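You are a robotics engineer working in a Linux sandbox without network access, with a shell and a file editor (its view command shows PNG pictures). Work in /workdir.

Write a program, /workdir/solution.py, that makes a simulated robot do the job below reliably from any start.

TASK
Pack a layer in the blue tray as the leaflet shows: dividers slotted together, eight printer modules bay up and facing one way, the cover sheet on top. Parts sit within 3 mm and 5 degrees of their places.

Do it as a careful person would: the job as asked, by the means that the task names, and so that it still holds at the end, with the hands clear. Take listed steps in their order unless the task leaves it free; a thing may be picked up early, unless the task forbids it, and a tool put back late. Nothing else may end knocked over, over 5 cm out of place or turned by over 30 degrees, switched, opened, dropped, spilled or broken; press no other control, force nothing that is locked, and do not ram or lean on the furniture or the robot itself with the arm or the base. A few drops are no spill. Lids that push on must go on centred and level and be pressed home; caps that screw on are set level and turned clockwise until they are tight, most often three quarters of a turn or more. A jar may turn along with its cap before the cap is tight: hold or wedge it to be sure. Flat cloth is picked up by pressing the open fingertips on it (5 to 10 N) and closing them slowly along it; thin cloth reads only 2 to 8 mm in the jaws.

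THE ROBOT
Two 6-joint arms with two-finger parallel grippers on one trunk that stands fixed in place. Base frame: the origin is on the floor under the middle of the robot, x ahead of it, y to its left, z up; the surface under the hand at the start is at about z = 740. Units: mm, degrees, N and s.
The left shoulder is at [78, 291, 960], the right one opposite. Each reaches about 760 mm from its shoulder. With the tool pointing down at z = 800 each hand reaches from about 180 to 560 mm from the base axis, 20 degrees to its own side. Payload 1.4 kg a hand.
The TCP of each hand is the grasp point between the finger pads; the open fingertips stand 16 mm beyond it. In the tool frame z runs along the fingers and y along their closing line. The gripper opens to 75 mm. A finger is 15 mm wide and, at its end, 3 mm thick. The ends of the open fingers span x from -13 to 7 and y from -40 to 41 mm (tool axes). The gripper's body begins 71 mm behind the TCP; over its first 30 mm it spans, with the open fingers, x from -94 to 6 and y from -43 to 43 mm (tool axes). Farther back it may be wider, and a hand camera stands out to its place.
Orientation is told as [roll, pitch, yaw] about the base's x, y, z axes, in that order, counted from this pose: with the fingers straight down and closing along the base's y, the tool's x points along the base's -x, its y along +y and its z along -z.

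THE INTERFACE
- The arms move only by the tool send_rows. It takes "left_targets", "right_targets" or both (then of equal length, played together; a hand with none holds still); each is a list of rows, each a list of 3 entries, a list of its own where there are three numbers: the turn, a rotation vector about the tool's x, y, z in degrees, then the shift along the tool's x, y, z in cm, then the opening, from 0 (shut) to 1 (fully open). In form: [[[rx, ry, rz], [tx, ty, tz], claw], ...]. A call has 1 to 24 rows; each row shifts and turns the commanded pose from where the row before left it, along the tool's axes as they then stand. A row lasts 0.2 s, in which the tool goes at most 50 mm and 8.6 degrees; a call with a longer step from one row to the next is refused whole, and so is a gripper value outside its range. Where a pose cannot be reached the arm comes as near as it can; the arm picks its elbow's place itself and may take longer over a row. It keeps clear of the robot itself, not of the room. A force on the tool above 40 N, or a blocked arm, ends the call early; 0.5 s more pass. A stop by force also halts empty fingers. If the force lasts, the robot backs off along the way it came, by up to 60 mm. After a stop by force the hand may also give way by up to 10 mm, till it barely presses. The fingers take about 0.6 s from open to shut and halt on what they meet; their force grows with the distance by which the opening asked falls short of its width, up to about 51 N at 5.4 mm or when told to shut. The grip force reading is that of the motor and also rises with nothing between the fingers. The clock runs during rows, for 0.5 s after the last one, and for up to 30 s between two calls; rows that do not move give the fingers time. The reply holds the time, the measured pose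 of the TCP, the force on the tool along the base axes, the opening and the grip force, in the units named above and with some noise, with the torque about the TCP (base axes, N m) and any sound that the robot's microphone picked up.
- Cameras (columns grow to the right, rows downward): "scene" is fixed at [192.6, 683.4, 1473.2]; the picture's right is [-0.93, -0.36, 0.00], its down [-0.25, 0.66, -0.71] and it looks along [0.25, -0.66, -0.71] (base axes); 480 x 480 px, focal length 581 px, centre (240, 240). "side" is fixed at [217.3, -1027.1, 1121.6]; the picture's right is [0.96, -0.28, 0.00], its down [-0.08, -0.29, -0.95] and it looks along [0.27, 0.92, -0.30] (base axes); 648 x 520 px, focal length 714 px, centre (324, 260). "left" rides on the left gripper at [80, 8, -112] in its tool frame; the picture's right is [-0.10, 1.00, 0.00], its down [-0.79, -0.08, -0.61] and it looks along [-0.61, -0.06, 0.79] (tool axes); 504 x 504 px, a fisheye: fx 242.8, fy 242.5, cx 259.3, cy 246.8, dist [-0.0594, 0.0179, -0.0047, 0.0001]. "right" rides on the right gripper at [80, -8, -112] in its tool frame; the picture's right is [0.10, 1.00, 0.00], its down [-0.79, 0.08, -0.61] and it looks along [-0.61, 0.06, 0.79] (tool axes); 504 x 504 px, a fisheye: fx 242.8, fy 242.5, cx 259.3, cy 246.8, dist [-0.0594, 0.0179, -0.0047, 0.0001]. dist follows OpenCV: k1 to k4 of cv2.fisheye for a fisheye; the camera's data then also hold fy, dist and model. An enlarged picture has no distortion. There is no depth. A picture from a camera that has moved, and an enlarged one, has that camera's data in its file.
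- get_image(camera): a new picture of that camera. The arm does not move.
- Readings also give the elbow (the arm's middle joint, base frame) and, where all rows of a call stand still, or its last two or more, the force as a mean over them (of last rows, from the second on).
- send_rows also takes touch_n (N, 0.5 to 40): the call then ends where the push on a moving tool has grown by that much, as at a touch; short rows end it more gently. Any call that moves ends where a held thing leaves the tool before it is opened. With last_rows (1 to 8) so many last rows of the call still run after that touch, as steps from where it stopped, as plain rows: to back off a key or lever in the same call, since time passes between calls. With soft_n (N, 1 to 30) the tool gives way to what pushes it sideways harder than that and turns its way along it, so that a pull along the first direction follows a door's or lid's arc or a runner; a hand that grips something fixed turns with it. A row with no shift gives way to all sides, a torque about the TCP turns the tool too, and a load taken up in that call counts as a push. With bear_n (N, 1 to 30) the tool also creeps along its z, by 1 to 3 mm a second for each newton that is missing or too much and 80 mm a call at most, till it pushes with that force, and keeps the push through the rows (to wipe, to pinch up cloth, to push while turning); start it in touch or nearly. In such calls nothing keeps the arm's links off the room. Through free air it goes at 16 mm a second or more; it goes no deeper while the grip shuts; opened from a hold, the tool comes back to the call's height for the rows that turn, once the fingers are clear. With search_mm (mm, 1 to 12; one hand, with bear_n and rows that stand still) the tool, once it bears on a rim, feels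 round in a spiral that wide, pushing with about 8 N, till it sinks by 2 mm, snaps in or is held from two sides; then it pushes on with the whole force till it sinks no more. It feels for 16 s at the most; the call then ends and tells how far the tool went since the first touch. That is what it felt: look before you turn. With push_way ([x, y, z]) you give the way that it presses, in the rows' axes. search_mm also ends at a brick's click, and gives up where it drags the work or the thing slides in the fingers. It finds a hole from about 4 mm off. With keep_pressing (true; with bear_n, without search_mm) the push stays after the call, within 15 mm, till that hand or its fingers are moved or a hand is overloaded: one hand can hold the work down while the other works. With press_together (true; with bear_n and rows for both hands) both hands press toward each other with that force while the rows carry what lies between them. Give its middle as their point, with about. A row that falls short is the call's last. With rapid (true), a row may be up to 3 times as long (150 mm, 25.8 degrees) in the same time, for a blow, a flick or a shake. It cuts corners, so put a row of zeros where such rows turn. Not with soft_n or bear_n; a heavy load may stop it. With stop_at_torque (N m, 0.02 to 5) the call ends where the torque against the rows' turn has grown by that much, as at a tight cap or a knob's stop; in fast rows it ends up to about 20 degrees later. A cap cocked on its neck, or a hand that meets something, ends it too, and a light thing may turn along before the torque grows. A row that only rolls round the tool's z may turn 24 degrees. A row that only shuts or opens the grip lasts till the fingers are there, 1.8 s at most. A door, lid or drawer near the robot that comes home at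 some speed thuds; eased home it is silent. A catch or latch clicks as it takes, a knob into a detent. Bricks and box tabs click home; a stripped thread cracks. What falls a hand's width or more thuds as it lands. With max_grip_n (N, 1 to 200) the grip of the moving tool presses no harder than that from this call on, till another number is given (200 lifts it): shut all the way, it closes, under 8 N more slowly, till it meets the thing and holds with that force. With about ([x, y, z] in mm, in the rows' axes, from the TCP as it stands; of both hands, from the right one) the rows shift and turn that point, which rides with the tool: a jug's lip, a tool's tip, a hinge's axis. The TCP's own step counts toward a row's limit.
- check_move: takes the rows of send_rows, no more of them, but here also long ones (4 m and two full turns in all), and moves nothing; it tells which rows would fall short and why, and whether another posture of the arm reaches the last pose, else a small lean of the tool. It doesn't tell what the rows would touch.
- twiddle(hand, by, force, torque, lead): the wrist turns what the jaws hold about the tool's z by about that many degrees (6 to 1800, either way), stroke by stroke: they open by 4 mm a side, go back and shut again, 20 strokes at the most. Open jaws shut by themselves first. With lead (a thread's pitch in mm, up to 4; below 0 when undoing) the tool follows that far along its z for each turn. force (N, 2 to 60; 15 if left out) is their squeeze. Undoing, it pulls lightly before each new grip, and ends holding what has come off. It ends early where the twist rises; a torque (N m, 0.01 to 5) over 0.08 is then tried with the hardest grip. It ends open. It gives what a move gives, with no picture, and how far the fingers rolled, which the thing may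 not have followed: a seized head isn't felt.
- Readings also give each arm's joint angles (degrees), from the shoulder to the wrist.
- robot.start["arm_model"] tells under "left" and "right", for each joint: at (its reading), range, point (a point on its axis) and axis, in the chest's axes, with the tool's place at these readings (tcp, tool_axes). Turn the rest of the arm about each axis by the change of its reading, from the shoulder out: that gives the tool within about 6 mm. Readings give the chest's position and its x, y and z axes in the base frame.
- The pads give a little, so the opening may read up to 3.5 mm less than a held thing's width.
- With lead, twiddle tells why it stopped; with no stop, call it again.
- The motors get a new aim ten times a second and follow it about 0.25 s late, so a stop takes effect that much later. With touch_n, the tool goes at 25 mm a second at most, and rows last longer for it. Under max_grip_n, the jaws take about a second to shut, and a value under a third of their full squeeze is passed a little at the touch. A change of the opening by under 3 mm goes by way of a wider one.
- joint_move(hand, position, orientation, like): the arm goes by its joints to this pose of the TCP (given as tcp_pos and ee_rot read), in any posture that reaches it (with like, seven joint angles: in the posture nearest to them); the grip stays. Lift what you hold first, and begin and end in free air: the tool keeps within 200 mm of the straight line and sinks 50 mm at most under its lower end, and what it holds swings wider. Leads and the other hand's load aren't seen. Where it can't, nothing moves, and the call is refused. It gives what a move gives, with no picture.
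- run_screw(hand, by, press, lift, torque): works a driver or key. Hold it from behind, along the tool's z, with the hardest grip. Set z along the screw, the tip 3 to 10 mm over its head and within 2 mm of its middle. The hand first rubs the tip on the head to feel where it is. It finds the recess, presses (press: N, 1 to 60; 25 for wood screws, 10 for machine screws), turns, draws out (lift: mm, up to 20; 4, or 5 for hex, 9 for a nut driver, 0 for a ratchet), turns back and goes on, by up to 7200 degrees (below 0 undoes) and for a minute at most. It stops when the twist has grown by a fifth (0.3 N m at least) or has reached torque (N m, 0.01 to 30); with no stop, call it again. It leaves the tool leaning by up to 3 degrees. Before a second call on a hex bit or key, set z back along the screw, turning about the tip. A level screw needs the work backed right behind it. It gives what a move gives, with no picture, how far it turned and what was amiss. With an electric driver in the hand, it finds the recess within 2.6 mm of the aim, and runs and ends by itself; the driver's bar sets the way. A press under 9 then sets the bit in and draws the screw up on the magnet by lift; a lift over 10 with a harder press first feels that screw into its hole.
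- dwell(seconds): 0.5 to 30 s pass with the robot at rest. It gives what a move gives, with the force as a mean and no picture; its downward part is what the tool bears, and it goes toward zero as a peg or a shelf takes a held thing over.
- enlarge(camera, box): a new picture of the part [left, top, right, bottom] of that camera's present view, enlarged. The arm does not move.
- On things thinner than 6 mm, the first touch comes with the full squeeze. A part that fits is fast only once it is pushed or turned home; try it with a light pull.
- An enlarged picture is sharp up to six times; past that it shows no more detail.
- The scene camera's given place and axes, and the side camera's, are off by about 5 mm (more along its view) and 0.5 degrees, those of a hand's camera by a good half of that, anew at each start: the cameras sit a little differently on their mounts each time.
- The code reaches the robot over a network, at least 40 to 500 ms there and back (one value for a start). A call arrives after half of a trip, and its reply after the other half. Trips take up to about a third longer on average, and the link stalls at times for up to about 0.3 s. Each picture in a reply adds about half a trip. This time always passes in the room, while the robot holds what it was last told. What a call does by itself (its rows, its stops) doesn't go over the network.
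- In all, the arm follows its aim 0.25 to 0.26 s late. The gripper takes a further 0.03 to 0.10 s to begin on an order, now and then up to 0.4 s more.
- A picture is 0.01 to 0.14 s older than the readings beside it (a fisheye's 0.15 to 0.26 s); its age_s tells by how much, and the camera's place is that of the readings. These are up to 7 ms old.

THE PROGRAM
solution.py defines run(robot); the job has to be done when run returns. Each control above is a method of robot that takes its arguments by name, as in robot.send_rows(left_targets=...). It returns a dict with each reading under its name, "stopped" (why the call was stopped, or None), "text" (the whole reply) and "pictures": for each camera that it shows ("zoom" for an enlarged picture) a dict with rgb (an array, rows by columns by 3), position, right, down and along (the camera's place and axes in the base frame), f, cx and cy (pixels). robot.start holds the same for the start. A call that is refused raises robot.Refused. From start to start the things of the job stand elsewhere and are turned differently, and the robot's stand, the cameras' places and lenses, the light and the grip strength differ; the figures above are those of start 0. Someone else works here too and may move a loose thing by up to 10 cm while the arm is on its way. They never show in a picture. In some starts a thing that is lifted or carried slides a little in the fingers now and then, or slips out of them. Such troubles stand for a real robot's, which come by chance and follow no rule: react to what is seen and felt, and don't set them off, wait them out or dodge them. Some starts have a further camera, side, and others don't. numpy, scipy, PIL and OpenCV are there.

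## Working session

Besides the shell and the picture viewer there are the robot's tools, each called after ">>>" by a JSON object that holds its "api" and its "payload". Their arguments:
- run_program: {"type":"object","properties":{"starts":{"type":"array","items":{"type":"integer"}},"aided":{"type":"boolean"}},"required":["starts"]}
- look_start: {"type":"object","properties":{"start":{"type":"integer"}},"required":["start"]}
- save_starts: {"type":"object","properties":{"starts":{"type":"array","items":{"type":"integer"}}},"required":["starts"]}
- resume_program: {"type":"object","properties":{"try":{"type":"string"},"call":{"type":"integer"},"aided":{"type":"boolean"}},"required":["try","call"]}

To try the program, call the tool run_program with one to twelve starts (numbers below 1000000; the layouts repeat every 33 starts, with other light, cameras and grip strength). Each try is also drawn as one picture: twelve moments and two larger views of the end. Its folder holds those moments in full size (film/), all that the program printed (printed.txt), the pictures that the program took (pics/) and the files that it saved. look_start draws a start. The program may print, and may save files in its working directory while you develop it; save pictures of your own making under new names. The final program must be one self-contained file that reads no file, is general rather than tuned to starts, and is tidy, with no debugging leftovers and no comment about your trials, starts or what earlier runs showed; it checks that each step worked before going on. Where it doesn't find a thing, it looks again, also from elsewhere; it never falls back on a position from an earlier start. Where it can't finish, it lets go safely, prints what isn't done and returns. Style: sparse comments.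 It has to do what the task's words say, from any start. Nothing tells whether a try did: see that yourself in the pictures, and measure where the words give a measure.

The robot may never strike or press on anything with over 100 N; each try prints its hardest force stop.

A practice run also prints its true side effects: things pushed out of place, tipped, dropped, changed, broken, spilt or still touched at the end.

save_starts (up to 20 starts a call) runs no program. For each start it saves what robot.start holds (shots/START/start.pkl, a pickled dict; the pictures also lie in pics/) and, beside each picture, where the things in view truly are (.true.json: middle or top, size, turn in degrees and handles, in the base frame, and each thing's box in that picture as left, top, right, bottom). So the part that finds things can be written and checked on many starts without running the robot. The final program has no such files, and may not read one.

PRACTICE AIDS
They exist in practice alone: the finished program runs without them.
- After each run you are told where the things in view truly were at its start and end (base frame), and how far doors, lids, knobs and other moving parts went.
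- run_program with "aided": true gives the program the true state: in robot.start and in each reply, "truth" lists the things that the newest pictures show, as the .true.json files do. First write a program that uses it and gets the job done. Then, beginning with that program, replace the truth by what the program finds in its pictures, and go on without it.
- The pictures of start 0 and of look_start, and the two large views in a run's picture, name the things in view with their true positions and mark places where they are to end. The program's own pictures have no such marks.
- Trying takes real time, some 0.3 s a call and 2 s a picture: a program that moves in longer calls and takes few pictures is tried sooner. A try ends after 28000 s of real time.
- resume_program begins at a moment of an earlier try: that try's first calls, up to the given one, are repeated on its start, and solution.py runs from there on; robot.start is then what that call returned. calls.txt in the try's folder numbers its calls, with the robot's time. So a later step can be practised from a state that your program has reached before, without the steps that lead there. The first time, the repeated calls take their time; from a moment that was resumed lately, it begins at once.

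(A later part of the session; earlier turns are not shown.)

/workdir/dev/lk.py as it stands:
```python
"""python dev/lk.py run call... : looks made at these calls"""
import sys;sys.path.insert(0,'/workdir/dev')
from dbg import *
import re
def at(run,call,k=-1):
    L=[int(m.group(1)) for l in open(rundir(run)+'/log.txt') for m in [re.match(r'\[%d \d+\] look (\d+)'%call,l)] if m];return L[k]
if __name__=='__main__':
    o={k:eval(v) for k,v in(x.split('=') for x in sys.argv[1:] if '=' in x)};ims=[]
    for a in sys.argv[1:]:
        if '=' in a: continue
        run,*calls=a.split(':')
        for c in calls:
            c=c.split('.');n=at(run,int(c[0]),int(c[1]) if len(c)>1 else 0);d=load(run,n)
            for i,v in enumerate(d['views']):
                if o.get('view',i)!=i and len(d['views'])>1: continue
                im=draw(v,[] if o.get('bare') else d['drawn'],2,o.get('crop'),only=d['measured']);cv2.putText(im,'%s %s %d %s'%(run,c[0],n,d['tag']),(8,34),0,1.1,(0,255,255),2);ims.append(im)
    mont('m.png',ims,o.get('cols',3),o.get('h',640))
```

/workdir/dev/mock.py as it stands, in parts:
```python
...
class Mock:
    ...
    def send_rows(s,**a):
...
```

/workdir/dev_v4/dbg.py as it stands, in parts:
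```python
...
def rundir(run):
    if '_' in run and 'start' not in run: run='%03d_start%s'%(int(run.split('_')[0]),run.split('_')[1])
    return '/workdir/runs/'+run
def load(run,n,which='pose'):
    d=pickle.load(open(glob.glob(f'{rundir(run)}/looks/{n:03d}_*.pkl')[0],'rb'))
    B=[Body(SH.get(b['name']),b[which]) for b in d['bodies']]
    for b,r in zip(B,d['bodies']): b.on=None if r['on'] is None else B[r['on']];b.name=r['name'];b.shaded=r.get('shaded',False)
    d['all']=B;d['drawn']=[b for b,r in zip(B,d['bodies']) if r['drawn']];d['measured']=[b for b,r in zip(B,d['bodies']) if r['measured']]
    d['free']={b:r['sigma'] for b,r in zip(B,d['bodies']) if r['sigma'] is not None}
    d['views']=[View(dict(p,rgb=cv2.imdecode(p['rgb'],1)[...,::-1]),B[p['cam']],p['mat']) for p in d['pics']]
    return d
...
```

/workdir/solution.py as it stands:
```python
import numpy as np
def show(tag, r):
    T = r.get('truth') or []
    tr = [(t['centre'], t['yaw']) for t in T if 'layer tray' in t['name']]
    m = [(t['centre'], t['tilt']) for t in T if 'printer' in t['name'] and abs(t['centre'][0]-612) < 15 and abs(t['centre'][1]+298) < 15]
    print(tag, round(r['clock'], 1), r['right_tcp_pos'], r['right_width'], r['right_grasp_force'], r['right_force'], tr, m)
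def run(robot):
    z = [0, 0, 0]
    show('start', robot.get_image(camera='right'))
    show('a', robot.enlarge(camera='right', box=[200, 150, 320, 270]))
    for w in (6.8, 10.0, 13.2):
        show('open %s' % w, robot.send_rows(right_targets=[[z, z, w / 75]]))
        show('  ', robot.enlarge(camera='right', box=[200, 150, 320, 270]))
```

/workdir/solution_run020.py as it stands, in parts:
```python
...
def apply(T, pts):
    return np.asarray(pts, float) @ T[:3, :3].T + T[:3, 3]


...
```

>>> {"api": "resume_program", "payload": {"try": "020_start149", "call": 427, "aided": true}}

```text
start 149: the program crashed; ended at 579 s after 1 calls; force stops 0; side effects: ly module3 is still touched; picture: runs/021_start149/film.png
truly, at the start (base frame, mm): blue layer tray middle [608.0, -263.0, 751.0], turned 97.0 degrees; long divider middle [458.0, -277.0, 756.0], turned -99.0 degrees; short divider middle [428.0, -273.0, 756.0], turned -99.0 degrees; short divider middle [398.0, -268.0, 756.0], turned -99.0 degrees; short divider middle [369.0, -263.0, 756.0], turned -99.0 degrees; finished printer module middle [355.0, 159.0, 759.0], turned 177.0 degrees; finished printer module middle [379.0, 34.0, 759.0], turned -93.0 degrees; finished printer module middle [625.0, 260.0, 756.0], turned -145.0 degrees; finished printer module middle [467.0, 34.0, 759.0], turned -89.0 degrees; finished printer module middle [360.0, -129.0, 756.0], turned 43.0 degrees; finished printer module middle [496.0, 187.0, 758.0], turned 123.0 degrees; finished printer module middle [611.0, 102.0, 759.0], turned -52.0 degrees; finished printer module middle [744.0, 99.0, 756.0], turned 168.0 degrees; cover sheet middle [608.0, -561.0, 776.0], turned 1.0 degrees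; power lead middle [404.0, 450.0, 743.0]; network lead middle [405.0, 340.0, 743.0]
truly, at the end (base frame, mm): blue layer tray middle [570.0, -262.0, 751.0], turned 98.0 degrees; long divider middle [570.0, -262.0, 755.0], turned -82.0 degrees; short divider middle [570.0, -262.0, 755.0], turned -172.0 degrees; short divider middle [581.0, -343.0, 755.0], turned -172.0 degrees; short divider middle [559.0, -181.0, 755.0], turned -172.0 degrees; finished printer module middle [355.0, 159.0, 759.0], turned 177.0 degrees; finished printer module middle [620.0, -380.0, 760.0], turned -83.0 degrees; finished printer module middle [625.0, 260.0, 756.0], turned -145.0 degrees; finished printer module middle [612.0, -298.0, 760.0], turned -82.0 degrees; finished printer module middle [360.0, -129.0, 756.0], turned 43.0 degrees; finished printer module middle [496.0, 187.0, 758.0], turned 123.0 degrees; finished printer module middle [611.0, 102.0, 759.0], turned -52.0 degrees; finished printer module middle [744.0, 99.0, 756.0], turned 168.0 degrees; cover sheet middle [608.0, -561.0, 776.0], turned 1.0 degrees; divider rack middle [411.0, -271.0, 746.0], turned -97.0 degrees; layer leaflet middle [830.0, -249.0, 873.0], turned -88.0 degrees
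Traceback (most recent call last):
  File "solution.py", line 9, in run
    show('start', robot.get_image(camera='right'))
    ~~~~^^^^^^^^^^^^^^^^^^^^^^^^^^^^^^^^^^^^^^^^^^
  File "solution.py", line 6, in show
    print(tag, round(r['clock'], 1), r['right_tcp_pos'], r['right_width'], r['right_grasp_force'], r['right_force'], tr, m)
                     ~^^^^^^^^^
KeyError: 'clock'
```

```bash
cd /workdir && sed -i "s/print(tag, round.*/print(tag, r.get('clock'), r.get('right_tcp_pos'), r.get('right_width'), r.get('right_grasp_force'), r.get('right_force'), tr, m)/" solution.py
```

```text
(no output)
```

>>> {"api": "resume_program", "payload": {"try": "020_start149", "call": 427, "aided": true}}

```text
start 149: the program ran to its end; ended at 583 s after 8 calls; force stops 0; side effects: none; picture: runs/022_start149/film.png
truly, at the start (base frame, mm): blue layer tray middle [608.0, -263.0, 751.0], turned 97.0 degrees; long divider middle [458.0, -277.0, 756.0], turned -99.0 degrees; short divider middle [428.0, -273.0, 756.0], turned -99.0 degrees; short divider middle [398.0, -268.0, 756.0], turned -99.0 degrees; short divider middle [369.0, -263.0, 756.0], turned -99.0 degrees; finished printer module middle [355.0, 159.0, 759.0], turned 177.0 degrees; finished printer module middle [379.0, 34.0, 759.0], turned -93.0 degrees; finished printer module middle [625.0, 260.0, 756.0], turned -145.0 degrees; finished printer module middle [467.0, 34.0, 759.0], turned -89.0 degrees; finished printer module middle [360.0, -129.0, 756.0], turned 43.0 degrees; finished printer module middle [496.0, 187.0, 758.0], turned 123.0 degrees; finished printer module middle [611.0, 102.0, 759.0], turned -52.0 degrees; finished printer module middle [744.0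, 99.0, 756.0], turned 168.0 degrees; cover sheet middle [608.0, -561.0, 776.0], turned 1.0 degrees; power lead middle [404.0, 450.0, 743.0]; network lead middle [405.0, 340.0, 743.0]
truly, at the end (base frame, mm): blue layer tray middle [570.0, -260.0, 751.0], turned 98.0 degrees; long divider middle [570.0, -261.0, 755.0], turned -82.0 degrees; short divider middle [570.0, -261.0, 755.0], turned -172.0 degrees; short divider middle [581.0, -342.0, 755.0], turned -172.0 degrees; short divider middle [559.0, -179.0, 755.0], turned -172.0 degrees; finished printer module middle [355.0, 159.0, 759.0], turned 177.0 degrees; finished printer module middle [620.0, -378.0, 760.0], turned -83.0 degrees; finished printer module middle [625.0, 260.0, 756.0], turned -145.0 degrees; finished printer module middle [613.0, -300.0, 760.0], turned -82.0 degrees; finished printer module middle [360.0, -129.0, 756.0], turned 43.0 degrees; finished printer module middle [496.0, 187.0, 758.0], turned 123.0 degrees; finished printer module middle [611.0, 102.0, 759.0], turned -52.0 degrees; finished printer module middle [744.0, 99.0, 756.0], turned 168.0 degrees; cover sheet middle [608.0, -561.0, 776.0], turned 1.0 degrees; divider rack middle [411.0, -271.0, 746.0], turned -97.0 degrees; layer leaflet middle [830.0, -249.0, 873.0], turned -88.0 degrees
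start None None None None None [([570.0, -262.0, 751.0], 98.0)] [([612.0, -298.0, 760.0], 0)]
a None None None None None [([570.0, -262.0, 751.0], 98.0)] [([612.0, -298.0, 760.0], 0)]
open 6.8 580.2 [596.3, -268.7, 780.1] 6.8 0.2 [0.4, -0.5, 0.3] [([570.0, -260.0, 751.0], 98.0)] [([613.0, -301.0, 760.0], 0)]
   None None None None None [([570.0, -260.0, 751.0], 98.0)] [([613.0, -301.0, 760.0], 0)]
open 10.0 581.8 [596.3, -268.7, 780.1] 9.8 0.1 [-0.8, 0.5, -0.2] [([570.0, -260.0, 751.0], 98.0)] [([613.0, -300.0, 760.0], 0)]
   None None None None None [([570.0, -260.0, 751.0], 98.0)] [([613.0, -300.0, 760.0], 0)]
open 13.2 582.9 [596.3, -268.3, 780.2] 12.9 0.0 [3.1, 1.3, 0.2] [([570.0, -260.0, 751.0], 98.0)] [([613.0, -300.0, 760.0], 0)]
   None None None None None [([570.0, -260.0, 751.0], 98.0)] [([613.0, -300.0, 760.0], 0)]
```

```bash
cd /workdir && cat > solution.py <<'E'
import numpy as np
def show(tag, r):
    T = r.get('truth') or []
    tr = [(t['centre'], t['yaw']) for t in T if 'layer tray' in t['name']]
    m = [(t['centre'], t['tilt']) for t in T if 'printer' in t['name'] and abs(t['centre'][0]-612) < 15 and abs(t['centre'][1]+298) < 15]
    print(tag, r.get('clock'), r.get('right_tcp_pos'), r.get('right_width'), r.get('right_grasp_force'), r.get('right_force'), tr, m)
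def run(robot):
    z = [0, 0, 0]
    show('start', robot.dwell(seconds=0.5))
    for w in (3.1, 6.3, 9.5):
        r = robot.send_rows(right_targets=[[z, z, w / 75]])
        show('open %s' % w, r)
    print(r['text'][:1500])
E
```

```text
(no output)
```

>>> {"api": "resume_program", "payload": {"try": "020_start149", "call": 427, "aided": true}}

```text
start 149: the program ran to its end; ended at 583 s after 4 calls; force stops 0; side effects: none; picture: runs/023_start149/film.png
truly, at the start (base frame, mm): blue layer tray middle [608.0, -263.0, 751.0], turned 97.0 degrees; long divider middle [458.0, -277.0, 756.0], turned -99.0 degrees; short divider middle [428.0, -273.0, 756.0], turned -99.0 degrees; short divider middle [398.0, -268.0, 756.0], turned -99.0 degrees; short divider middle [369.0, -263.0, 756.0], turned -99.0 degrees; finished printer module middle [355.0, 159.0, 759.0], turned 177.0 degrees; finished printer module middle [379.0, 34.0, 759.0], turned -93.0 degrees; finished printer module middle [625.0, 260.0, 756.0], turned -145.0 degrees; finished printer module middle [467.0, 34.0, 759.0], turned -89.0 degrees; finished printer module middle [360.0, -129.0, 756.0], turned 43.0 degrees; finished printer module middle [496.0, 187.0, 758.0], turned 123.0 degrees; finished printer module middle [611.0, 102.0, 759.0], turned -52.0 degrees; finished printer module middle [744.0, 99.0, 756.0], turned 168.0 degrees; cover sheet middle [608.0, -561.0, 776.0], turned 1.0 degrees; power lead middle [404.0, 450.0, 743.0]; network lead middle [405.0, 340.0, 743.0]
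truly, at the end (base frame, mm): blue layer tray middle [570.0, -260.0, 751.0], turned 98.0 degrees; long divider middle [570.0, -261.0, 755.0], turned -82.0 degrees; short divider middle [570.0, -261.0, 755.0], turned -172.0 degrees; short divider middle [581.0, -342.0, 755.0], turned -172.0 degrees; short divider middle [559.0, -179.0, 755.0], turned -172.0 degrees; finished printer module middle [355.0, 159.0, 759.0], turned 177.0 degrees; finished printer module middle [621.0, -378.0, 760.0], turned -82.0 degrees; finished printer module middle [625.0, 260.0, 756.0], turned -145.0 degrees; finished printer module middle [612.0, -300.0, 760.0], turned -82.0 degrees; finished printer module middle [360.0, -129.0, 756.0], turned 43.0 degrees; finished printer module middle [496.0, 187.0, 758.0], turned 123.0 degrees; finished printer module middle [611.0, 102.0, 759.0], turned -52.0 degrees; finished printer module middle [744.0, 99.0, 756.0], turned 168.0 degrees; cover sheet middle [608.0, -561.0, 776.0], turned 1.0 degrees; divider rack middle [411.0, -271.0, 746.0], turned -97.0 degrees; layer leaflet middle [830.0, -249.0, 873.0], turned -88.0 degrees
start 579.5 [595.7, -266.5, 779.9] 3.6 51.0 [-2.4, -0.2, -0.7] [([570.0, -262.0, 751.0], 98.0)] [([612.0, -298.0, 760.0], 0)]
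open 3.1 580.4 [595.8, -266.5, 779.9] 3.6 51.0 [-2.2, -0.3, -0.6] [([570.0, -262.0, 751.0], 98.0)] [([612.0, -298.0, 760.0], 0)]
open 6.3 581.7 [596.5, -268.7, 780.0] 7.0 0.0 [-0.4, -0.4, -0.6] [([570.0, -260.0, 751.0], 98.0)] [([612.0, -300.0, 760.0], 0)]
open 9.5 583.2 [596.3, -268.1, 780.2] 9.6 0.0 [2.0, -0.7, -1.0] [([570.0, -260.0, 751.0], 98.0)] [([612.0, -300.0, 760.0], 0)]
clock: 583.2
left_tcp_pos: [293.5, 446.9, 970.0]
left_ee_rot: [-1.4, 1.4, 23.0]
left_force: [0.9, 1.6, 0.6]
left_mean force: [0.3, 0.14, -0.15]
left_wrist_torque: [-0.01, 0.04, -0.01]
left_width: 75.0
left_grasp_force: 0.1
left_joint angles: [-31.5, 11.8, 0.0, 94.1, 75.7, 88.8, -8.5]
left_elbow: [121.7, 339.9, 1220.5]
right_tcp_pos: [596.3, -268.1, 780.2]
right_ee_rot: [-2.2, -29.1, 10.2]
right_force: [2.0, -0.7, -1.0]
right_mean force: [3.16, -0.08, -0.57]
right_wrist_torque: [-0.06, 0.07, 0.01]
right_width: 9.6
right_grasp_force: 0.0
right_joint angles: [3.6, 52.9, 0.0, 76.2, 21.8, 89.0, -5.8]
right_elbow: [292.4, -286.6, 1120.0]
right joints allow a turn about the tool's z of: [120.0, -110.0]
chest position: [-0.2, 0.1, 960.0]
chest axes: [[1.0, 0.0, 0.0], [0.0, 1.0, 0.0], [0.0, 0.0, 1.0]]
```

```bash
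cd /workdir && python - <<'E'
s=open('solution.py').read()
s=s[:s.index("    for w in")]+'''    show('soft', robot.send_rows(right_targets=[[z, z, 0]] * 3, max_grip_n=4))
    show('open', robot.send_rows(right_targets=[[z, z, 8.5 / 75]]))
'''
open('solution.py','w').write(s)
E
```

```text
(no output)
```

>>> {"api": "resume_program", "payload": {"try": "020_start149", "call": 427, "aided": true}}

```text
start 149: the program ran to its end; ended at 582 s after 3 calls; force stops 0; side effects: none; picture: runs/024_start149/film.png
truly, at the start (base frame, mm): blue layer tray middle [608.0, -263.0, 751.0], turned 97.0 degrees; long divider middle [458.0, -277.0, 756.0], turned -99.0 degrees; short divider middle [428.0, -273.0, 756.0], turned -99.0 degrees; short divider middle [398.0, -268.0, 756.0], turned -99.0 degrees; short divider middle [369.0, -263.0, 756.0], turned -99.0 degrees; finished printer module middle [355.0, 159.0, 759.0], turned 177.0 degrees; finished printer module middle [379.0, 34.0, 759.0], turned -93.0 degrees; finished printer module middle [625.0, 260.0, 756.0], turned -145.0 degrees; finished printer module middle [467.0, 34.0, 759.0], turned -89.0 degrees; finished printer module middle [360.0, -129.0, 756.0], turned 43.0 degrees; finished printer module middle [496.0, 187.0, 758.0], turned 123.0 degrees; finished printer module middle [611.0, 102.0, 759.0], turned -52.0 degrees; finished printer module middle [744.0, 99.0, 756.0], turned 168.0 degrees; cover sheet middle [608.0, -561.0, 776.0], turned 1.0 degrees; power lead middle [404.0, 450.0, 743.0]; network lead middle [405.0, 340.0, 743.0]
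truly, at the end (base frame, mm): blue layer tray middle [570.0, -260.0, 751.0], turned 98.0 degrees; long divider middle [570.0, -260.0, 755.0], turned -82.0 degrees; short divider middle [570.0, -260.0, 755.0], turned -172.0 degrees; short divider middle [581.0, -342.0, 755.0], turned -172.0 degrees; short divider middle [559.0, -178.0, 755.0], turned -172.0 degrees; finished printer module middle [355.0, 159.0, 759.0], turned 177.0 degrees; finished printer module middle [620.0, -378.0, 760.0], turned -82.0 degrees; finished printer module middle [625.0, 260.0, 756.0], turned -145.0 degrees; finished printer module middle [612.0, -300.0, 760.0], turned -82.0 degrees; finished printer module middle [360.0, -129.0, 756.0], turned 43.0 degrees; finished printer module middle [496.0, 187.0, 758.0], turned 123.0 degrees; finished printer module middle [611.0, 102.0, 759.0], turned -52.0 degrees; finished printer module middle [744.0, 99.0, 756.0], turned 168.0 degrees; cover sheet middle [608.0, -561.0, 776.0], turned 1.0 degrees; divider rack middle [411.0, -271.0, 746.0], turned -97.0 degrees; layer leaflet middle [830.0, -249.0, 873.0], turned -88.0 degrees
start 579.5 [595.7, -266.5, 779.9] 3.6 51.0 [-2.4, -0.2, -0.7] [([570.0, -262.0, 751.0], 98.0)] [([612.0, -298.0, 760.0], 0)]
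soft 580.8 [595.7, -266.8, 780.0] 4.1 6.3 [1.4, 0.2, -1.0] [([570.0, -262.0, 751.0], 98.0)] [([612.0, -298.0, 760.0], 0)]
open 581.8 [596.0, -268.8, 780.0] 8.6 0.1 [0.6, -0.2, -0.3] [([570.0, -260.0, 751.0], 98.0)] [([612.0, -300.0, 760.0], 0)]
```

```bash
cd /workdir && python - <<'E'
s=open('solution.py').read()
s=s[:s.index("    show('soft'")]+'''    show('open', robot.send_rows(right_targets=[[z, z, 12.0 / 75]]))
    for w in (15.5, 11.5, 8, 12):
        show('open %s' % w, robot.send_rows(right_targets=[[z, z, w / 75]]))
'''
open('solution.py','w').write(s)
E
python - <<'E'
import pickle,glob
for s in (149,159,151):
  print(s,[ (round(max(d['width'],key=lambda w:-w),1),d['tag'][0]) for d in (pickle.load(open(f,'rb')) for f in sorted(glob.glob(f'/workdir/runs/020_start{s}/looks/*_packed.pkl')))])
E
```

```text
149 [(8.9, 'p'), (11.8, 'p'), (8.9, 'p'), (11.9, 'p'), (8.7, 'p'), (9.0, 'p'), (11.8, 'p'), (9.0, 'p'), (12.1, 'p'), (9.1, 'p'), (11.8, 'p'), (8.2, 'p'), (8.2, 'p'), (8.2, 'p')]
159 [(8.6, 'p'), (11.7, 'p'), (9.1, 'p'), (8.7, 'p'), (11.6, 'p'), (9.0, 'p'), (12.2, 'p'), (8.7, 'p'), (11.8, 'p'), (8.4, 'p'), (8.7, 'p'), (8.7, 'p'), (11.9, 'p'), (8.9, 'p'), (11.6, 'p'), (8.6, 'p'), (9.1, 'p')]
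151 [(8.7, 'p'), (12.0, 'p'), (8.8, 'p'), (8.8, 'p'), (8.8, 'p'), (23.6, 'p'), (23.1, 'p'), (23.1, 'p'), (23.1, 'p'), (23.1, 'p'), (8.8, 'p'), (8.7, 'p'), (8.6, 'p')]
```

>>> {"api": "resume_program", "payload": {"try": "020_start149", "call": 427, "aided": true}}

```text
start 149: the program ran to its end; ended at 586 s after 6 calls; force stops 0; side effects: none; picture: runs/025_start149/film.png
truly, at the start (base frame, mm): blue layer tray middle [608.0, -263.0, 751.0], turned 97.0 degrees; long divider middle [458.0, -277.0, 756.0], turned -99.0 degrees; short divider middle [428.0, -273.0, 756.0], turned -99.0 degrees; short divider middle [398.0, -268.0, 756.0], turned -99.0 degrees; short divider middle [369.0, -263.0, 756.0], turned -99.0 degrees; finished printer module middle [355.0, 159.0, 759.0], turned 177.0 degrees; finished printer module middle [379.0, 34.0, 759.0], turned -93.0 degrees; finished printer module middle [625.0, 260.0, 756.0], turned -145.0 degrees; finished printer module middle [467.0, 34.0, 759.0], turned -89.0 degrees; finished printer module middle [360.0, -129.0, 756.0], turned 43.0 degrees; finished printer module middle [496.0, 187.0, 758.0], turned 123.0 degrees; finished printer module middle [611.0, 102.0, 759.0], turned -52.0 degrees; finished printer module middle [744.0, 99.0, 756.0], turned 168.0 degrees; cover sheet middle [608.0, -561.0, 776.0], turned 1.0 degrees; power lead middle [404.0, 450.0, 743.0]; network lead middle [405.0, 340.0, 743.0]
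truly, at the end (base frame, mm): blue layer tray middle [570.0, -260.0, 751.0], turned 98.0 degrees; long divider middle [570.0, -260.0, 755.0], turned -82.0 degrees; short divider middle [570.0, -260.0, 755.0], turned -172.0 degrees; short divider middle [581.0, -341.0, 755.0], turned -172.0 degrees; short divider middle [559.0, -179.0, 755.0], turned -172.0 degrees; finished printer module middle [355.0, 159.0, 759.0], turned 177.0 degrees; finished printer module middle [620.0, -378.0, 760.0], turned -83.0 degrees; finished printer module middle [625.0, 260.0, 756.0], turned -145.0 degrees; finished printer module middle [612.0, -300.0, 760.0], turned -81.0 degrees; finished printer module middle [360.0, -129.0, 756.0], turned 43.0 degrees; finished printer module middle [496.0, 187.0, 758.0], turned 123.0 degrees; finished printer module middle [611.0, 102.0, 759.0], turned -52.0 degrees; finished printer module middle [744.0, 99.0, 756.0], turned 168.0 degrees; cover sheet middle [608.0, -561.0, 776.0], turned 1.0 degrees; divider rack middle [411.0, -271.0, 746.0], turned -97.0 degrees; layer leaflet middle [830.0, -249.0, 873.0], turned -88.0 degrees
start 579.5 [595.7, -266.5, 779.9] 3.6 51.0 [-2.4, -0.2, -0.7] [([570.0, -262.0, 751.0], 98.0)] [([612.0, -298.0, 760.0], 0)]
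open 580.6 [596.4, -268.9, 780.1] 12.5 0.2 [0.0, -0.5, -0.7] [([570.0, -260.0, 751.0], 98.0)] [([612.0, -300.0, 760.0], 0)]
open 15.5 581.9 [596.4, -268.9, 780.2] 15.7 0.0 [-0.1, -0.7, -0.3] [([570.0, -260.0, 751.0], 98.0)] [([612.0, -300.0, 760.0], 0)]
open 11.5 582.8 [596.4, -268.5, 780.2] 11.8 0.0 [2.6, 0.0, -0.9] [([570.0, -260.0, 751.0], 98.0)] [([612.0, -300.0, 760.0], 0)]
open 8 584.3 [596.5, -268.4, 780.4] 8.8 0.1 [2.8, -0.6, 0.5] [([570.0, -260.0, 751.0], 98.0)] [([612.0, -300.0, 760.0], 0)]
open 12 585.6 [596.5, -268.4, 780.4] 11.8 0.0 [3.1, -0.7, -0.3] [([570.0, -260.0, 751.0], 98.0)] [([612.0, -300.0, 760.0], 0)]
```

```bash
cd /workdir && python - <<'E'
s=open('solution.py').read()
s=s[:s.index("    show('open', robot")]+'''    rows = [[z, [0, 0, 0.002 * (-1) ** i], w / 75] for i, w in enumerate(np.linspace(0.4, 9.6, 24))]
    show('ramp', robot.send_rows(right_targets=rows))
    show('after', robot.dwell(seconds=1))
    for w in (0, 9):
        show('quick %s' % w, robot.send_rows(right_targets=[[z, [0, 0, -0.002], w / 75]]))
        show('after', robot.dwell(seconds=0.5))
'''
open('solution.py','w').write(s)
E
```

```text
(no output)
```

>>> {"api": "resume_program", "payload": {"try": "020_start149", "call": 427, "aided": true}}

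```text
start 149: the program ran to its end; ended at 592 s after 7 calls; force stops 0; side effects: none; picture: runs/026_start149/film.png
truly, at the start (base frame, mm): blue layer tray middle [608.0, -263.0, 751.0], turned 97.0 degrees; long divider middle [458.0, -277.0, 756.0], turned -99.0 degrees; short divider middle [428.0, -273.0, 756.0], turned -99.0 degrees; short divider middle [398.0, -268.0, 756.0], turned -99.0 degrees; short divider middle [369.0, -263.0, 756.0], turned -99.0 degrees; finished printer module middle [355.0, 159.0, 759.0], turned 177.0 degrees; finished printer module middle [379.0, 34.0, 759.0], turned -93.0 degrees; finished printer module middle [625.0, 260.0, 756.0], turned -145.0 degrees; finished printer module middle [467.0, 34.0, 759.0], turned -89.0 degrees; finished printer module middle [360.0, -129.0, 756.0], turned 43.0 degrees; finished printer module middle [496.0, 187.0, 758.0], turned 123.0 degrees; finished printer module middle [611.0, 102.0, 759.0], turned -52.0 degrees; finished printer module middle [744.0, 99.0, 756.0], turned 168.0 degrees; cover sheet middle [608.0, -561.0, 776.0], turned 1.0 degrees; power lead middle [404.0, 450.0, 743.0]; network lead middle [405.0, 340.0, 743.0]
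truly, at the end (base frame, mm): blue layer tray middle [570.0, -261.0, 751.0], turned 98.0 degrees; long divider middle [570.0, -261.0, 755.0], turned -82.0 degrees; short divider middle [570.0, -261.0, 755.0], turned -172.0 degrees; short divider middle [581.0, -342.0, 755.0], turned -172.0 degrees; short divider middle [559.0, -180.0, 755.0], turned -172.0 degrees; finished printer module middle [355.0, 159.0, 759.0], turned 177.0 degrees; finished printer module middle [620.0, -379.0, 760.0], turned -83.0 degrees; finished printer module middle [625.0, 260.0, 756.0], turned -145.0 degrees; finished printer module middle [612.0, -300.0, 760.0], turned -82.0 degrees; finished printer module middle [360.0, -129.0, 756.0], turned 43.0 degrees; finished printer module middle [496.0, 187.0, 758.0], turned 123.0 degrees; finished printer module middle [611.0, 102.0, 759.0], turned -52.0 degrees; finished printer module middle [744.0, 99.0, 756.0], turned 168.0 degrees; cover sheet middle [608.0, -561.0, 776.0], turned 1.0 degrees; divider rack middle [411.0, -271.0, 746.0], turned -97.0 degrees; layer leaflet middle [830.0, -249.0, 873.0], turned -88.0 degrees
start 579.5 [595.7, -266.5, 779.9] 3.6 51.0 [-2.4, -0.2, -0.7] [([570.0, -262.0, 751.0], 98.0)] [([612.0, -298.0, 760.0], 0)]
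ramp 585.5 [596.3, -268.6, 780.3] 10.1 0.2 [3.1, -0.1, -1.5] [([570.0, -261.0, 751.0], 98.0)] [([612.0, -298.0, 760.0], 0)]
after 587.1 [596.2, -268.3, 780.2] 10.1 0.1 [-0.2, -0.2, -0.3] [([570.0, -261.0, 751.0], 98.0)] [([612.0, -298.0, 760.0], 0)]
quick 0 588.2 [596.3, -268.3, 780.2] 3.2 51.5 [-0.8, 0.1, 0.1] [([570.0, -261.0, 751.0], 98.0)] [([612.0, -300.0, 760.0], 0)]
after 589.3 [596.3, -268.3, 780.2] 3.2 51.5 [-1.4, 0.4, -0.3] [([570.0, -261.0, 751.0], 98.0)] [([612.0, -300.0, 760.0], 0)]
quick 9 590.7 [596.6, -268.5, 780.4] 8.7 0.0 [-0.7, 0.0, -1.0] [([570.0, -261.0, 751.0], 98.0)] [([612.0, -300.0, 760.0], 0)]
after 591.8 [596.6, -268.5, 780.4] 8.7 0.1 [-0.5, -0.6, 0.2] [([570.0, -261.0, 751.0], 98.0)] [([612.0, -300.0, 760.0], 0)]
```

```bash
cd /workdir && python - <<'E'
s=open('solution.py').read()
s=s[:s.index("    rows = [[z")]+'''    rows = [[z, z, w / 75] for i, w in enumerate(np.linspace(4.0, 9.0, 8))]
    show('ramp', robot.send_rows(right_targets=rows))
'''
open('solution.py','w').write(s)
E
```

```text
(no output)
```

>>> {"api": "resume_program", "payload": {"try": "020_start149", "call": 427, "aided": true}}

```text
start 149: the program ran to its end; ended at 582 s after 2 calls; force stops 0; side effects: none; picture: runs/027_start149/film.png
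truly, at the start (base frame, mm): blue layer tray middle [608.0, -263.0, 751.0], turned 97.0 degrees; long divider middle [458.0, -277.0, 756.0], turned -99.0 degrees; short divider middle [428.0, -273.0, 756.0], turned -99.0 degrees; short divider middle [398.0, -268.0, 756.0], turned -99.0 degrees; short divider middle [369.0, -263.0, 756.0], turned -99.0 degrees; finished printer module middle [355.0, 159.0, 759.0], turned 177.0 degrees; finished printer module middle [379.0, 34.0, 759.0], turned -93.0 degrees; finished printer module middle [625.0, 260.0, 756.0], turned -145.0 degrees; finished printer module middle [467.0, 34.0, 759.0], turned -89.0 degrees; finished printer module middle [360.0, -129.0, 756.0], turned 43.0 degrees; finished printer module middle [496.0, 187.0, 758.0], turned 123.0 degrees; finished printer module middle [611.0, 102.0, 759.0], turned -52.0 degrees; finished printer module middle [744.0, 99.0, 756.0], turned 168.0 degrees; cover sheet middle [608.0, -561.0, 776.0], turned 1.0 degrees; power lead middle [404.0, 450.0, 743.0]; network lead middle [405.0, 340.0, 743.0]
truly, at the end (base frame, mm): blue layer tray middle [570.0, -261.0, 751.0], turned 98.0 degrees; long divider middle [570.0, -261.0, 755.0], turned -82.0 degrees; short divider middle [570.0, -261.0, 755.0], turned -172.0 degrees; short divider middle [581.0, -342.0, 755.0], turned -172.0 degrees; short divider middle [559.0, -180.0, 755.0], turned -172.0 degrees; finished printer module middle [355.0, 159.0, 759.0], turned 177.0 degrees; finished printer module middle [620.0, -378.0, 760.0], turned -83.0 degrees; finished printer module middle [625.0, 260.0, 756.0], turned -145.0 degrees; finished printer module middle [613.0, -301.0, 760.0], turned -82.0 degrees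; finished printer module middle [360.0, -129.0, 756.0], turned 43.0 degrees; finished printer module middle [496.0, 187.0, 758.0], turned 123.0 degrees; finished printer module middle [611.0, 102.0, 759.0], turned -52.0 degrees; finished printer module middle [744.0, 99.0, 756.0], turned 168.0 degrees; cover sheet middle [608.0, -561.0, 776.0], turned 1.0 degrees; divider rack middle [411.0, -271.0, 746.0], turned -97.0 degrees; layer leaflet middle [830.0, -249.0, 873.0], turned -88.0 degrees
start 579.5 [595.7, -266.5, 779.9] 3.6 51.0 [-2.4, -0.2, -0.7] [([570.0, -262.0, 751.0], 98.0)] [([612.0, -298.0, 760.0], 0)]
ramp 581.8 [596.4, -267.6, 780.2] 7.3 0.2 [1.9, -0.5, -0.7] [([570.0, -261.0, 751.0], 98.0)] [([613.0, -301.0, 760.0], 0)]
```

```bash
cd /workdir && python - <<'E'
s=open('solution.py').read()
s=s[:s.index("    rows = [[z")]+'''    rows = [[z, [0, 0, 0.002 * (-1) ** i], w / 75] for i, w in enumerate(np.linspace(3.6, 9.6, 10))]
    show('ramp', robot.send_rows(right_targets=rows))
    show('after', robot.dwell(seconds=0.5))
'''
open('solution.py','w').write(s)
E
```

```text
(no output)
```

>>> {"api": "resume_program", "payload": {"try": "020_start149", "call": 427, "aided": true}}

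```text
start 149: the program ran to its end; ended at 584 s after 3 calls; force stops 0; side effects: none; picture: runs/028_start149/film.png
truly, at the start (base frame, mm): blue layer tray middle [608.0, -263.0, 751.0], turned 97.0 degrees; long divider middle [458.0, -277.0, 756.0], turned -99.0 degrees; short divider middle [428.0, -273.0, 756.0], turned -99.0 degrees; short divider middle [398.0, -268.0, 756.0], turned -99.0 degrees; short divider middle [369.0, -263.0, 756.0], turned -99.0 degrees; finished printer module middle [355.0, 159.0, 759.0], turned 177.0 degrees; finished printer module middle [379.0, 34.0, 759.0], turned -93.0 degrees; finished printer module middle [625.0, 260.0, 756.0], turned -145.0 degrees; finished printer module middle [467.0, 34.0, 759.0], turned -89.0 degrees; finished printer module middle [360.0, -129.0, 756.0], turned 43.0 degrees; finished printer module middle [496.0, 187.0, 758.0], turned 123.0 degrees; finished printer module middle [611.0, 102.0, 759.0], turned -52.0 degrees; finished printer module middle [744.0, 99.0, 756.0], turned 168.0 degrees; cover sheet middle [608.0, -561.0, 776.0], turned 1.0 degrees; power lead middle [404.0, 450.0, 743.0]; network lead middle [405.0, 340.0, 743.0]
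truly, at the end (base frame, mm): blue layer tray middle [570.0, -261.0, 751.0], turned 98.0 degrees; long divider middle [570.0, -261.0, 755.0], turned -82.0 degrees; short divider middle [570.0, -261.0, 755.0], turned -172.0 degrees; short divider middle [581.0, -343.0, 755.0], turned -172.0 degrees; short divider middle [559.0, -180.0, 755.0], turned -172.0 degrees; finished printer module middle [355.0, 159.0, 759.0], turned 177.0 degrees; finished printer module middle [620.0, -379.0, 760.0], turned -83.0 degrees; finished printer module middle [625.0, 260.0, 756.0], turned -145.0 degrees; finished printer module middle [613.0, -300.0, 760.0], turned -82.0 degrees; finished printer module middle [360.0, -129.0, 756.0], turned 43.0 degrees; finished printer module middle [496.0, 187.0, 758.0], turned 123.0 degrees; finished printer module middle [611.0, 102.0, 759.0], turned -52.0 degrees; finished printer module middle [744.0, 99.0, 756.0], turned 168.0 degrees; cover sheet middle [608.0, -561.0, 776.0], turned 1.0 degrees; divider rack middle [411.0, -271.0, 746.0], turned -97.0 degrees; layer leaflet middle [830.0, -249.0, 873.0], turned -88.0 degrees
start 579.5 [595.7, -266.5, 779.9] 3.6 51.0 [-2.4, -0.2, -0.7] [([570.0, -262.0, 751.0], 98.0)] [([612.0, -298.0, 760.0], 0)]
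ramp 582.7 [596.4, -267.3, 780.2] 9.0 0.2 [1.6, -0.5, -0.7] [([570.0, -261.0, 751.0], 98.0)] [([613.0, -300.0, 760.0], 0)]
after 584.0 [596.4, -267.3, 780.2] 9.0 0.0 [1.1, -0.2, -0.6] [([570.0, -261.0, 751.0], 98.0)] [([613.0, -300.0, 760.0], 0)]
```

```bash
cd /workdir && cat > dev/x8.py <<'E'
import sys;sys.path.insert(0,'/workdir/dev')
from dbg import *
import re
rows=[]
for s in (132,135,138,142,145,149,151,154,156,159,161,163):
    run='20_%d'%s;last=None
    for l in open(rundir(run)+'/log.txt'):
        m=re.match(r'\[(\d+) \d+\] look (\d+) watch',l)
        if m: last=int(m.group(2))
        if ' packed ' in l and 'moved' in l and last:
            mv=[float(x) for x in l.split('moved [')[1].split(']')[0].split()]
            d=load(run,last);last=None
            M=[x for x in d['measured'] if x.name=='MODULE'][0];T=[x for x in d['measured'] if x.name=='TRAY'][0]
            H=inv(T.world)@M.on.world;tip=apply(inv(M.pose),[0,0,16]);w=min(d['width'],key=lambda w:abs(w-3))
            if abs(tip[0])<30: continue
            P=apply(H,box((-7.1,5.3),(-w/2-3,w/2+3),(16,)));m0=(inv(T.world)@M.world)[:3,3];cx=min((123,41,-41,-123),key=lambda x:abs(x-m0[0]))
            sg=np.sign(tip[0]);outer=P[np.argsort(-sg*P[:,0])[:2]]
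            rows.append((outer[:,2].min(),39.5-(sg*(outer[:,0]-cx)).max(),m0[2]-20,-sg*mv[0],mv[1],math.degrees(math.acos(-H[2,2])),abs(cx+sg*41)>100,s))
print('corner z, gap, module z, moved inward, moved y, tilt, wall')
for r in sorted(rows,key=lambda r:(r[6],r[0])): print(np.array(r[:6]).round(1),r[6],r[7])
E
python dev/x8.py
```

```text
corner z, gap, module z, moved inward, moved y, tilt, wall
[23.2  1.7  0.3  3.9  0.4 14.2] False 154
[24.1  0.3 -0.1  5.7  0.8 29.7] False 149
[24.5  1.9  0.   3.4  0.9 30.1] False 149
[24.5  1.2 -0.   4.3  0.9 29.7] False 149
[25.1  1.5  0.5  0.   0.  27.7] False 135
[25.3  2.   0.2  3.8  0.7 38. ] False 154
[25.4  1.2  0.6  5.   1.2 20.2] False 159
[25.5  1.7  0.9  4.2  1.1 28.9] False 156
[25.8  1.5  0.5  1.9  0.7 20. ] False 159
[26.   0.6  1.3  3.7  1.5 31.8] False 159
[26.   1.1  2.2  3.1  0.4 30.3] False 149
[26.2  2.6  0.6  1.8 -0.3 28.6] False 149
[26.4  1.7  0.3  3.   0.3 19.6] False 159
[26.5  0.7  0.7  5.   0.9 20.4] False 138
[26.5  1.9  0.6  2.9  0.4 19.6] False 151
[26.8  2.3  0.3 -0.  -0.4  1.1] False 154
[26.9  2.4  1.3  0.   0.2 20. ] False 159
[27.   1.   0.6  0.3  0.3 19.8] False 156
[27.   1.7  0.7 -0.   0.3 29.3] False 145
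[27.4  2.8  2.1  0.   0.   9.6] False 151
[27.7  1.8  0.7  0.1  0.5 20.6] False 159
[27.8  1.6  0.8  0.3  0.7 38.7] False 142
[27.9  2.4  1.3  0.  -0.  29.4] False 149
[28.1  2.6  0.1 -0.2 -0.8  8.2] False 154
[28.2  2.5  2.4  0.4  1.  10.2] False 159
[28.2  2.   0.4  0.1 -0.1  8. ] False 151
[28.3  3.2  0.2  0.   0.  30.2] False 149
[28.3  1.   1.2  0.2  0.1  9.5] False 132
[28.9  1.6  2.   0.   0.4 20.2] False 159
[29.2  1.2  2.1  0.4  0.4 19.3] False 161
[32.5  2.   2.   0.1  0.4 19.6] False 132
[23.3  1.4  0.7  0.4  0.5 38. ] True 159
[26.8  1.6  1.  -0.4  0.2 23.7] True 151
[26.9  1.5  1.3 -0.3  0.2 18.8] True 159
[27.1  2.5 -0.4 -0.3 -0.5  9.5] True 154
[27.2  2.2  0.7 -0.1  0.3  9.1] True 154
[27.3  2.3  1.2 -0.4  0.8 19.5] True 154
[27.4  1.1  0.2 -0.4 -0.8 28.1] True 135
[28.4  1.4  0.8 -0.7  0.1 29. ] True 156
[30.9  1.9  0.8 -0.7 -3.4 27.4] True 163
[32.6  1.2  0.5 -0.6 -0.1 37.7] True 142
```

```bash
cd /workdir && python - <<'E'
import re,subprocess
a=[]
for s in (132,135,149,151,154,156,159):
    L=open(f'/workdir/runs/020_start{s}/log.txt').read().split('\n')
    for i,l in enumerate(L):
        m=re.match(r'\[(\d+) \d+\] look \d+ packed',l)
        if m and 'MODULE' in L[i+1]:
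            v=[float(x) for x in re.findall(r'-?\d+\.\d*',L[i+1])]
            if min(v[:2])<0.7: a.append(f'20_{s}:{m.group(1)}');print(s,L[i+1][:70],[x[:150] for x in L[i+1:i+30] if '   packed' in x][:1])
subprocess.run(['python','dev/lk.py',*a,'view=1','cols=3','h=600'])
E
```

```text
132       MODULE [0.57 0.93 0.88]/194 moved [-1.88  3.53 -0.01 -0.    0.08 ['[423 553]    packed 1 [-0.76  4.04  0.02  0.04 -0.16  0.04] moved [1.04 3.53] [0.88 0.97 0.96] [40. 39. 20.]/0/0 [123.  35.  20.]/0/0']
135       MODULE [0.38 0.91 0.92]/184 moved [ 0.19  0.39 -0.06  0.19  0.07 []
149       MODULE [0.97 0.52 0.53]/196 moved [ 0.74  0.98  0.04  0.09 -0.08 []
149       MODULE [0.08 0.43 0.43]/193 moved [-0.22 -0.02  0.    0.04  0.   []
149       MODULE [0.29 0.46 0.48]/192 moved [-0.52  0.29 -0.04  0.03 -0.   []
151       MODULE [0.54 0.54 0.53]/184 moved [ 1.33  0.29  0.02  0.12 -0.01 []
151       MODULE [0.5  0.53 0.52]/189 moved [-3.71  0.03 -0.    0.1   0.03 []
151       MODULE [0.41 0.53 0.52]/184 moved [-1.79 -0.05  0.01  0.11  0.01 []
151       MODULE [0.92 0.59 0.77]/128 moved [ 0.13 -0.53 -0.01  0.07  0.17 []
151       MODULE [0.15 0.54 0.34]/113 moved [-1.03 -1.16  0.    0.03  0.01 []
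151       MODULE [0.6  0.51 0.4 ]/133 moved [ 0.84 -1.16 -0.01  0.01  0.1  []
154       MODULE [0.65 0.98 0.77]/104 moved [-0.32  0.12  0.03  0.05 -0.04 ['[618 833]    packed 5 [ 0.05 -1.09  0.03  0.05 -0.04  0.46] moved [-0.33  0.12] [0.65 0.98 0.77] [ 42. -36.  20.]/1/0 [43. 35. 20.]/0/0 [-122.   35.  ']
154       MODULE [0.55 0.98 0.62]/108 moved [-2.73 -0.   -0.    0.01 -0.1  ['[618 833]    packed 5 [ 0.05 -1.09  0.03  0.05 -0.04  0.46] moved [-0.33  0.12] [0.65 0.98 0.77] [ 42. -36.  20.]/1/0 [43. 35. 20.]/0/0 [-122.   35.  ']
154       MODULE [0.45 0.99 0.45]/104 moved [ 1.51  0.02  0.06  0.07  0.02 ['[618 833]    packed 5 [ 0.05 -1.09  0.03  0.05 -0.04  0.46] moved [-0.33  0.12] [0.65 0.98 0.77] [ 42. -36.  20.]/1/0 [43. 35. 20.]/0/0 [-122.   35.  ']
154       MODULE [0.63 0.95 0.96]/178 moved [ 0.56  0.98 -0.02  0.22  0.05 ['[670 904]    packed 6 [4.02 0.04 0.04 0.5  0.   0.31] moved [3.75 0.71] [0.95 0.97 0.99] [ 41. -36.  20.]/0/0 [41. 34. 20.]/0/0 [-122.   35.   20.]/0/']
156       MODULE [0.92 0.63 0.64]/187 moved [ 4.22  1.1  -0.01  0.06 -0.02 ['[360 489]    packed 2 [ 4.34  1.17 -0.01  0.06 -0.02  0.25] moved [4.21 1.11] [0.92 0.63 0.64] [123.  37.  20.]/1/0 [-37.  36.  20.]/2/0 [41. 35. 20.]']
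156       MODULE [0.17 0.56 0.55]/182 moved [ 0.2  -0.16  0.01  0.12 -0.02 ['[360 489]    packed 2 [ 4.34  1.17 -0.01  0.06 -0.02  0.25] moved [4.21 1.11] [0.92 0.63 0.64] [123.  37.  20.]/1/0 [-37.  36.  20.]/2/0 [41. 35. 20.]']
156       MODULE [0.48 0.62 0.61]/185 moved [ 0.9  -0.09 -0.02  0.09  0.01 ['[360 489]    packed 2 [ 4.34  1.17 -0.01  0.06 -0.02  0.25] moved [4.21 1.11] [0.92 0.63 0.64] [123.  37.  20.]/1/0 [-37.  36.  20.]/2/0 [41. 35. 20.]']
159       MODULE [0.64 0.93 0.94]/198 moved [ 0.3   2.11 -0.08 -0.    0.08 ['[575 839]    packed 2 [ 3.33  2.91  0.18  0.27 -0.19  1.04] moved [3.72 1.54] [0.97 0.98 0.99] [42. 36. 20.]/0/0 [125.  35.  20.]/-1/0 [-37.  38.  20.']
```

View /workdir/m.png

```text
read_image /workdir/m.png failed: ret.returncode=1, ret.stderr=b'convert: the picture is 1800x4200 pixels; each side may be at most 4096\n'
```

```bash
cd /workdir && python - <<'E'
import re,subprocess
a=[]
for s in (135,149,151,154,156):
    L=open(f'/workdir/runs/020_start{s}/log.txt').read().split('\n')
    for i,l in enumerate(L):
        m=re.match(r'\[(\d+) \d+\] look \d+ packed',l)
        if m and 'MODULE' in L[i+1]:
            v=[float(x) for x in re.findall(r'-?\d+\.\d*',L[i+1])]
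            k=f'20_{s}:{m.group(1)}'
            if min(v[:2])<0.7 and k not in a: a.append(k)
subprocess.run(['python','dev/lk.py',*a[:5],a[-1],'view=1','cols=3','h=600'])
E
```

```text
(no output)
```

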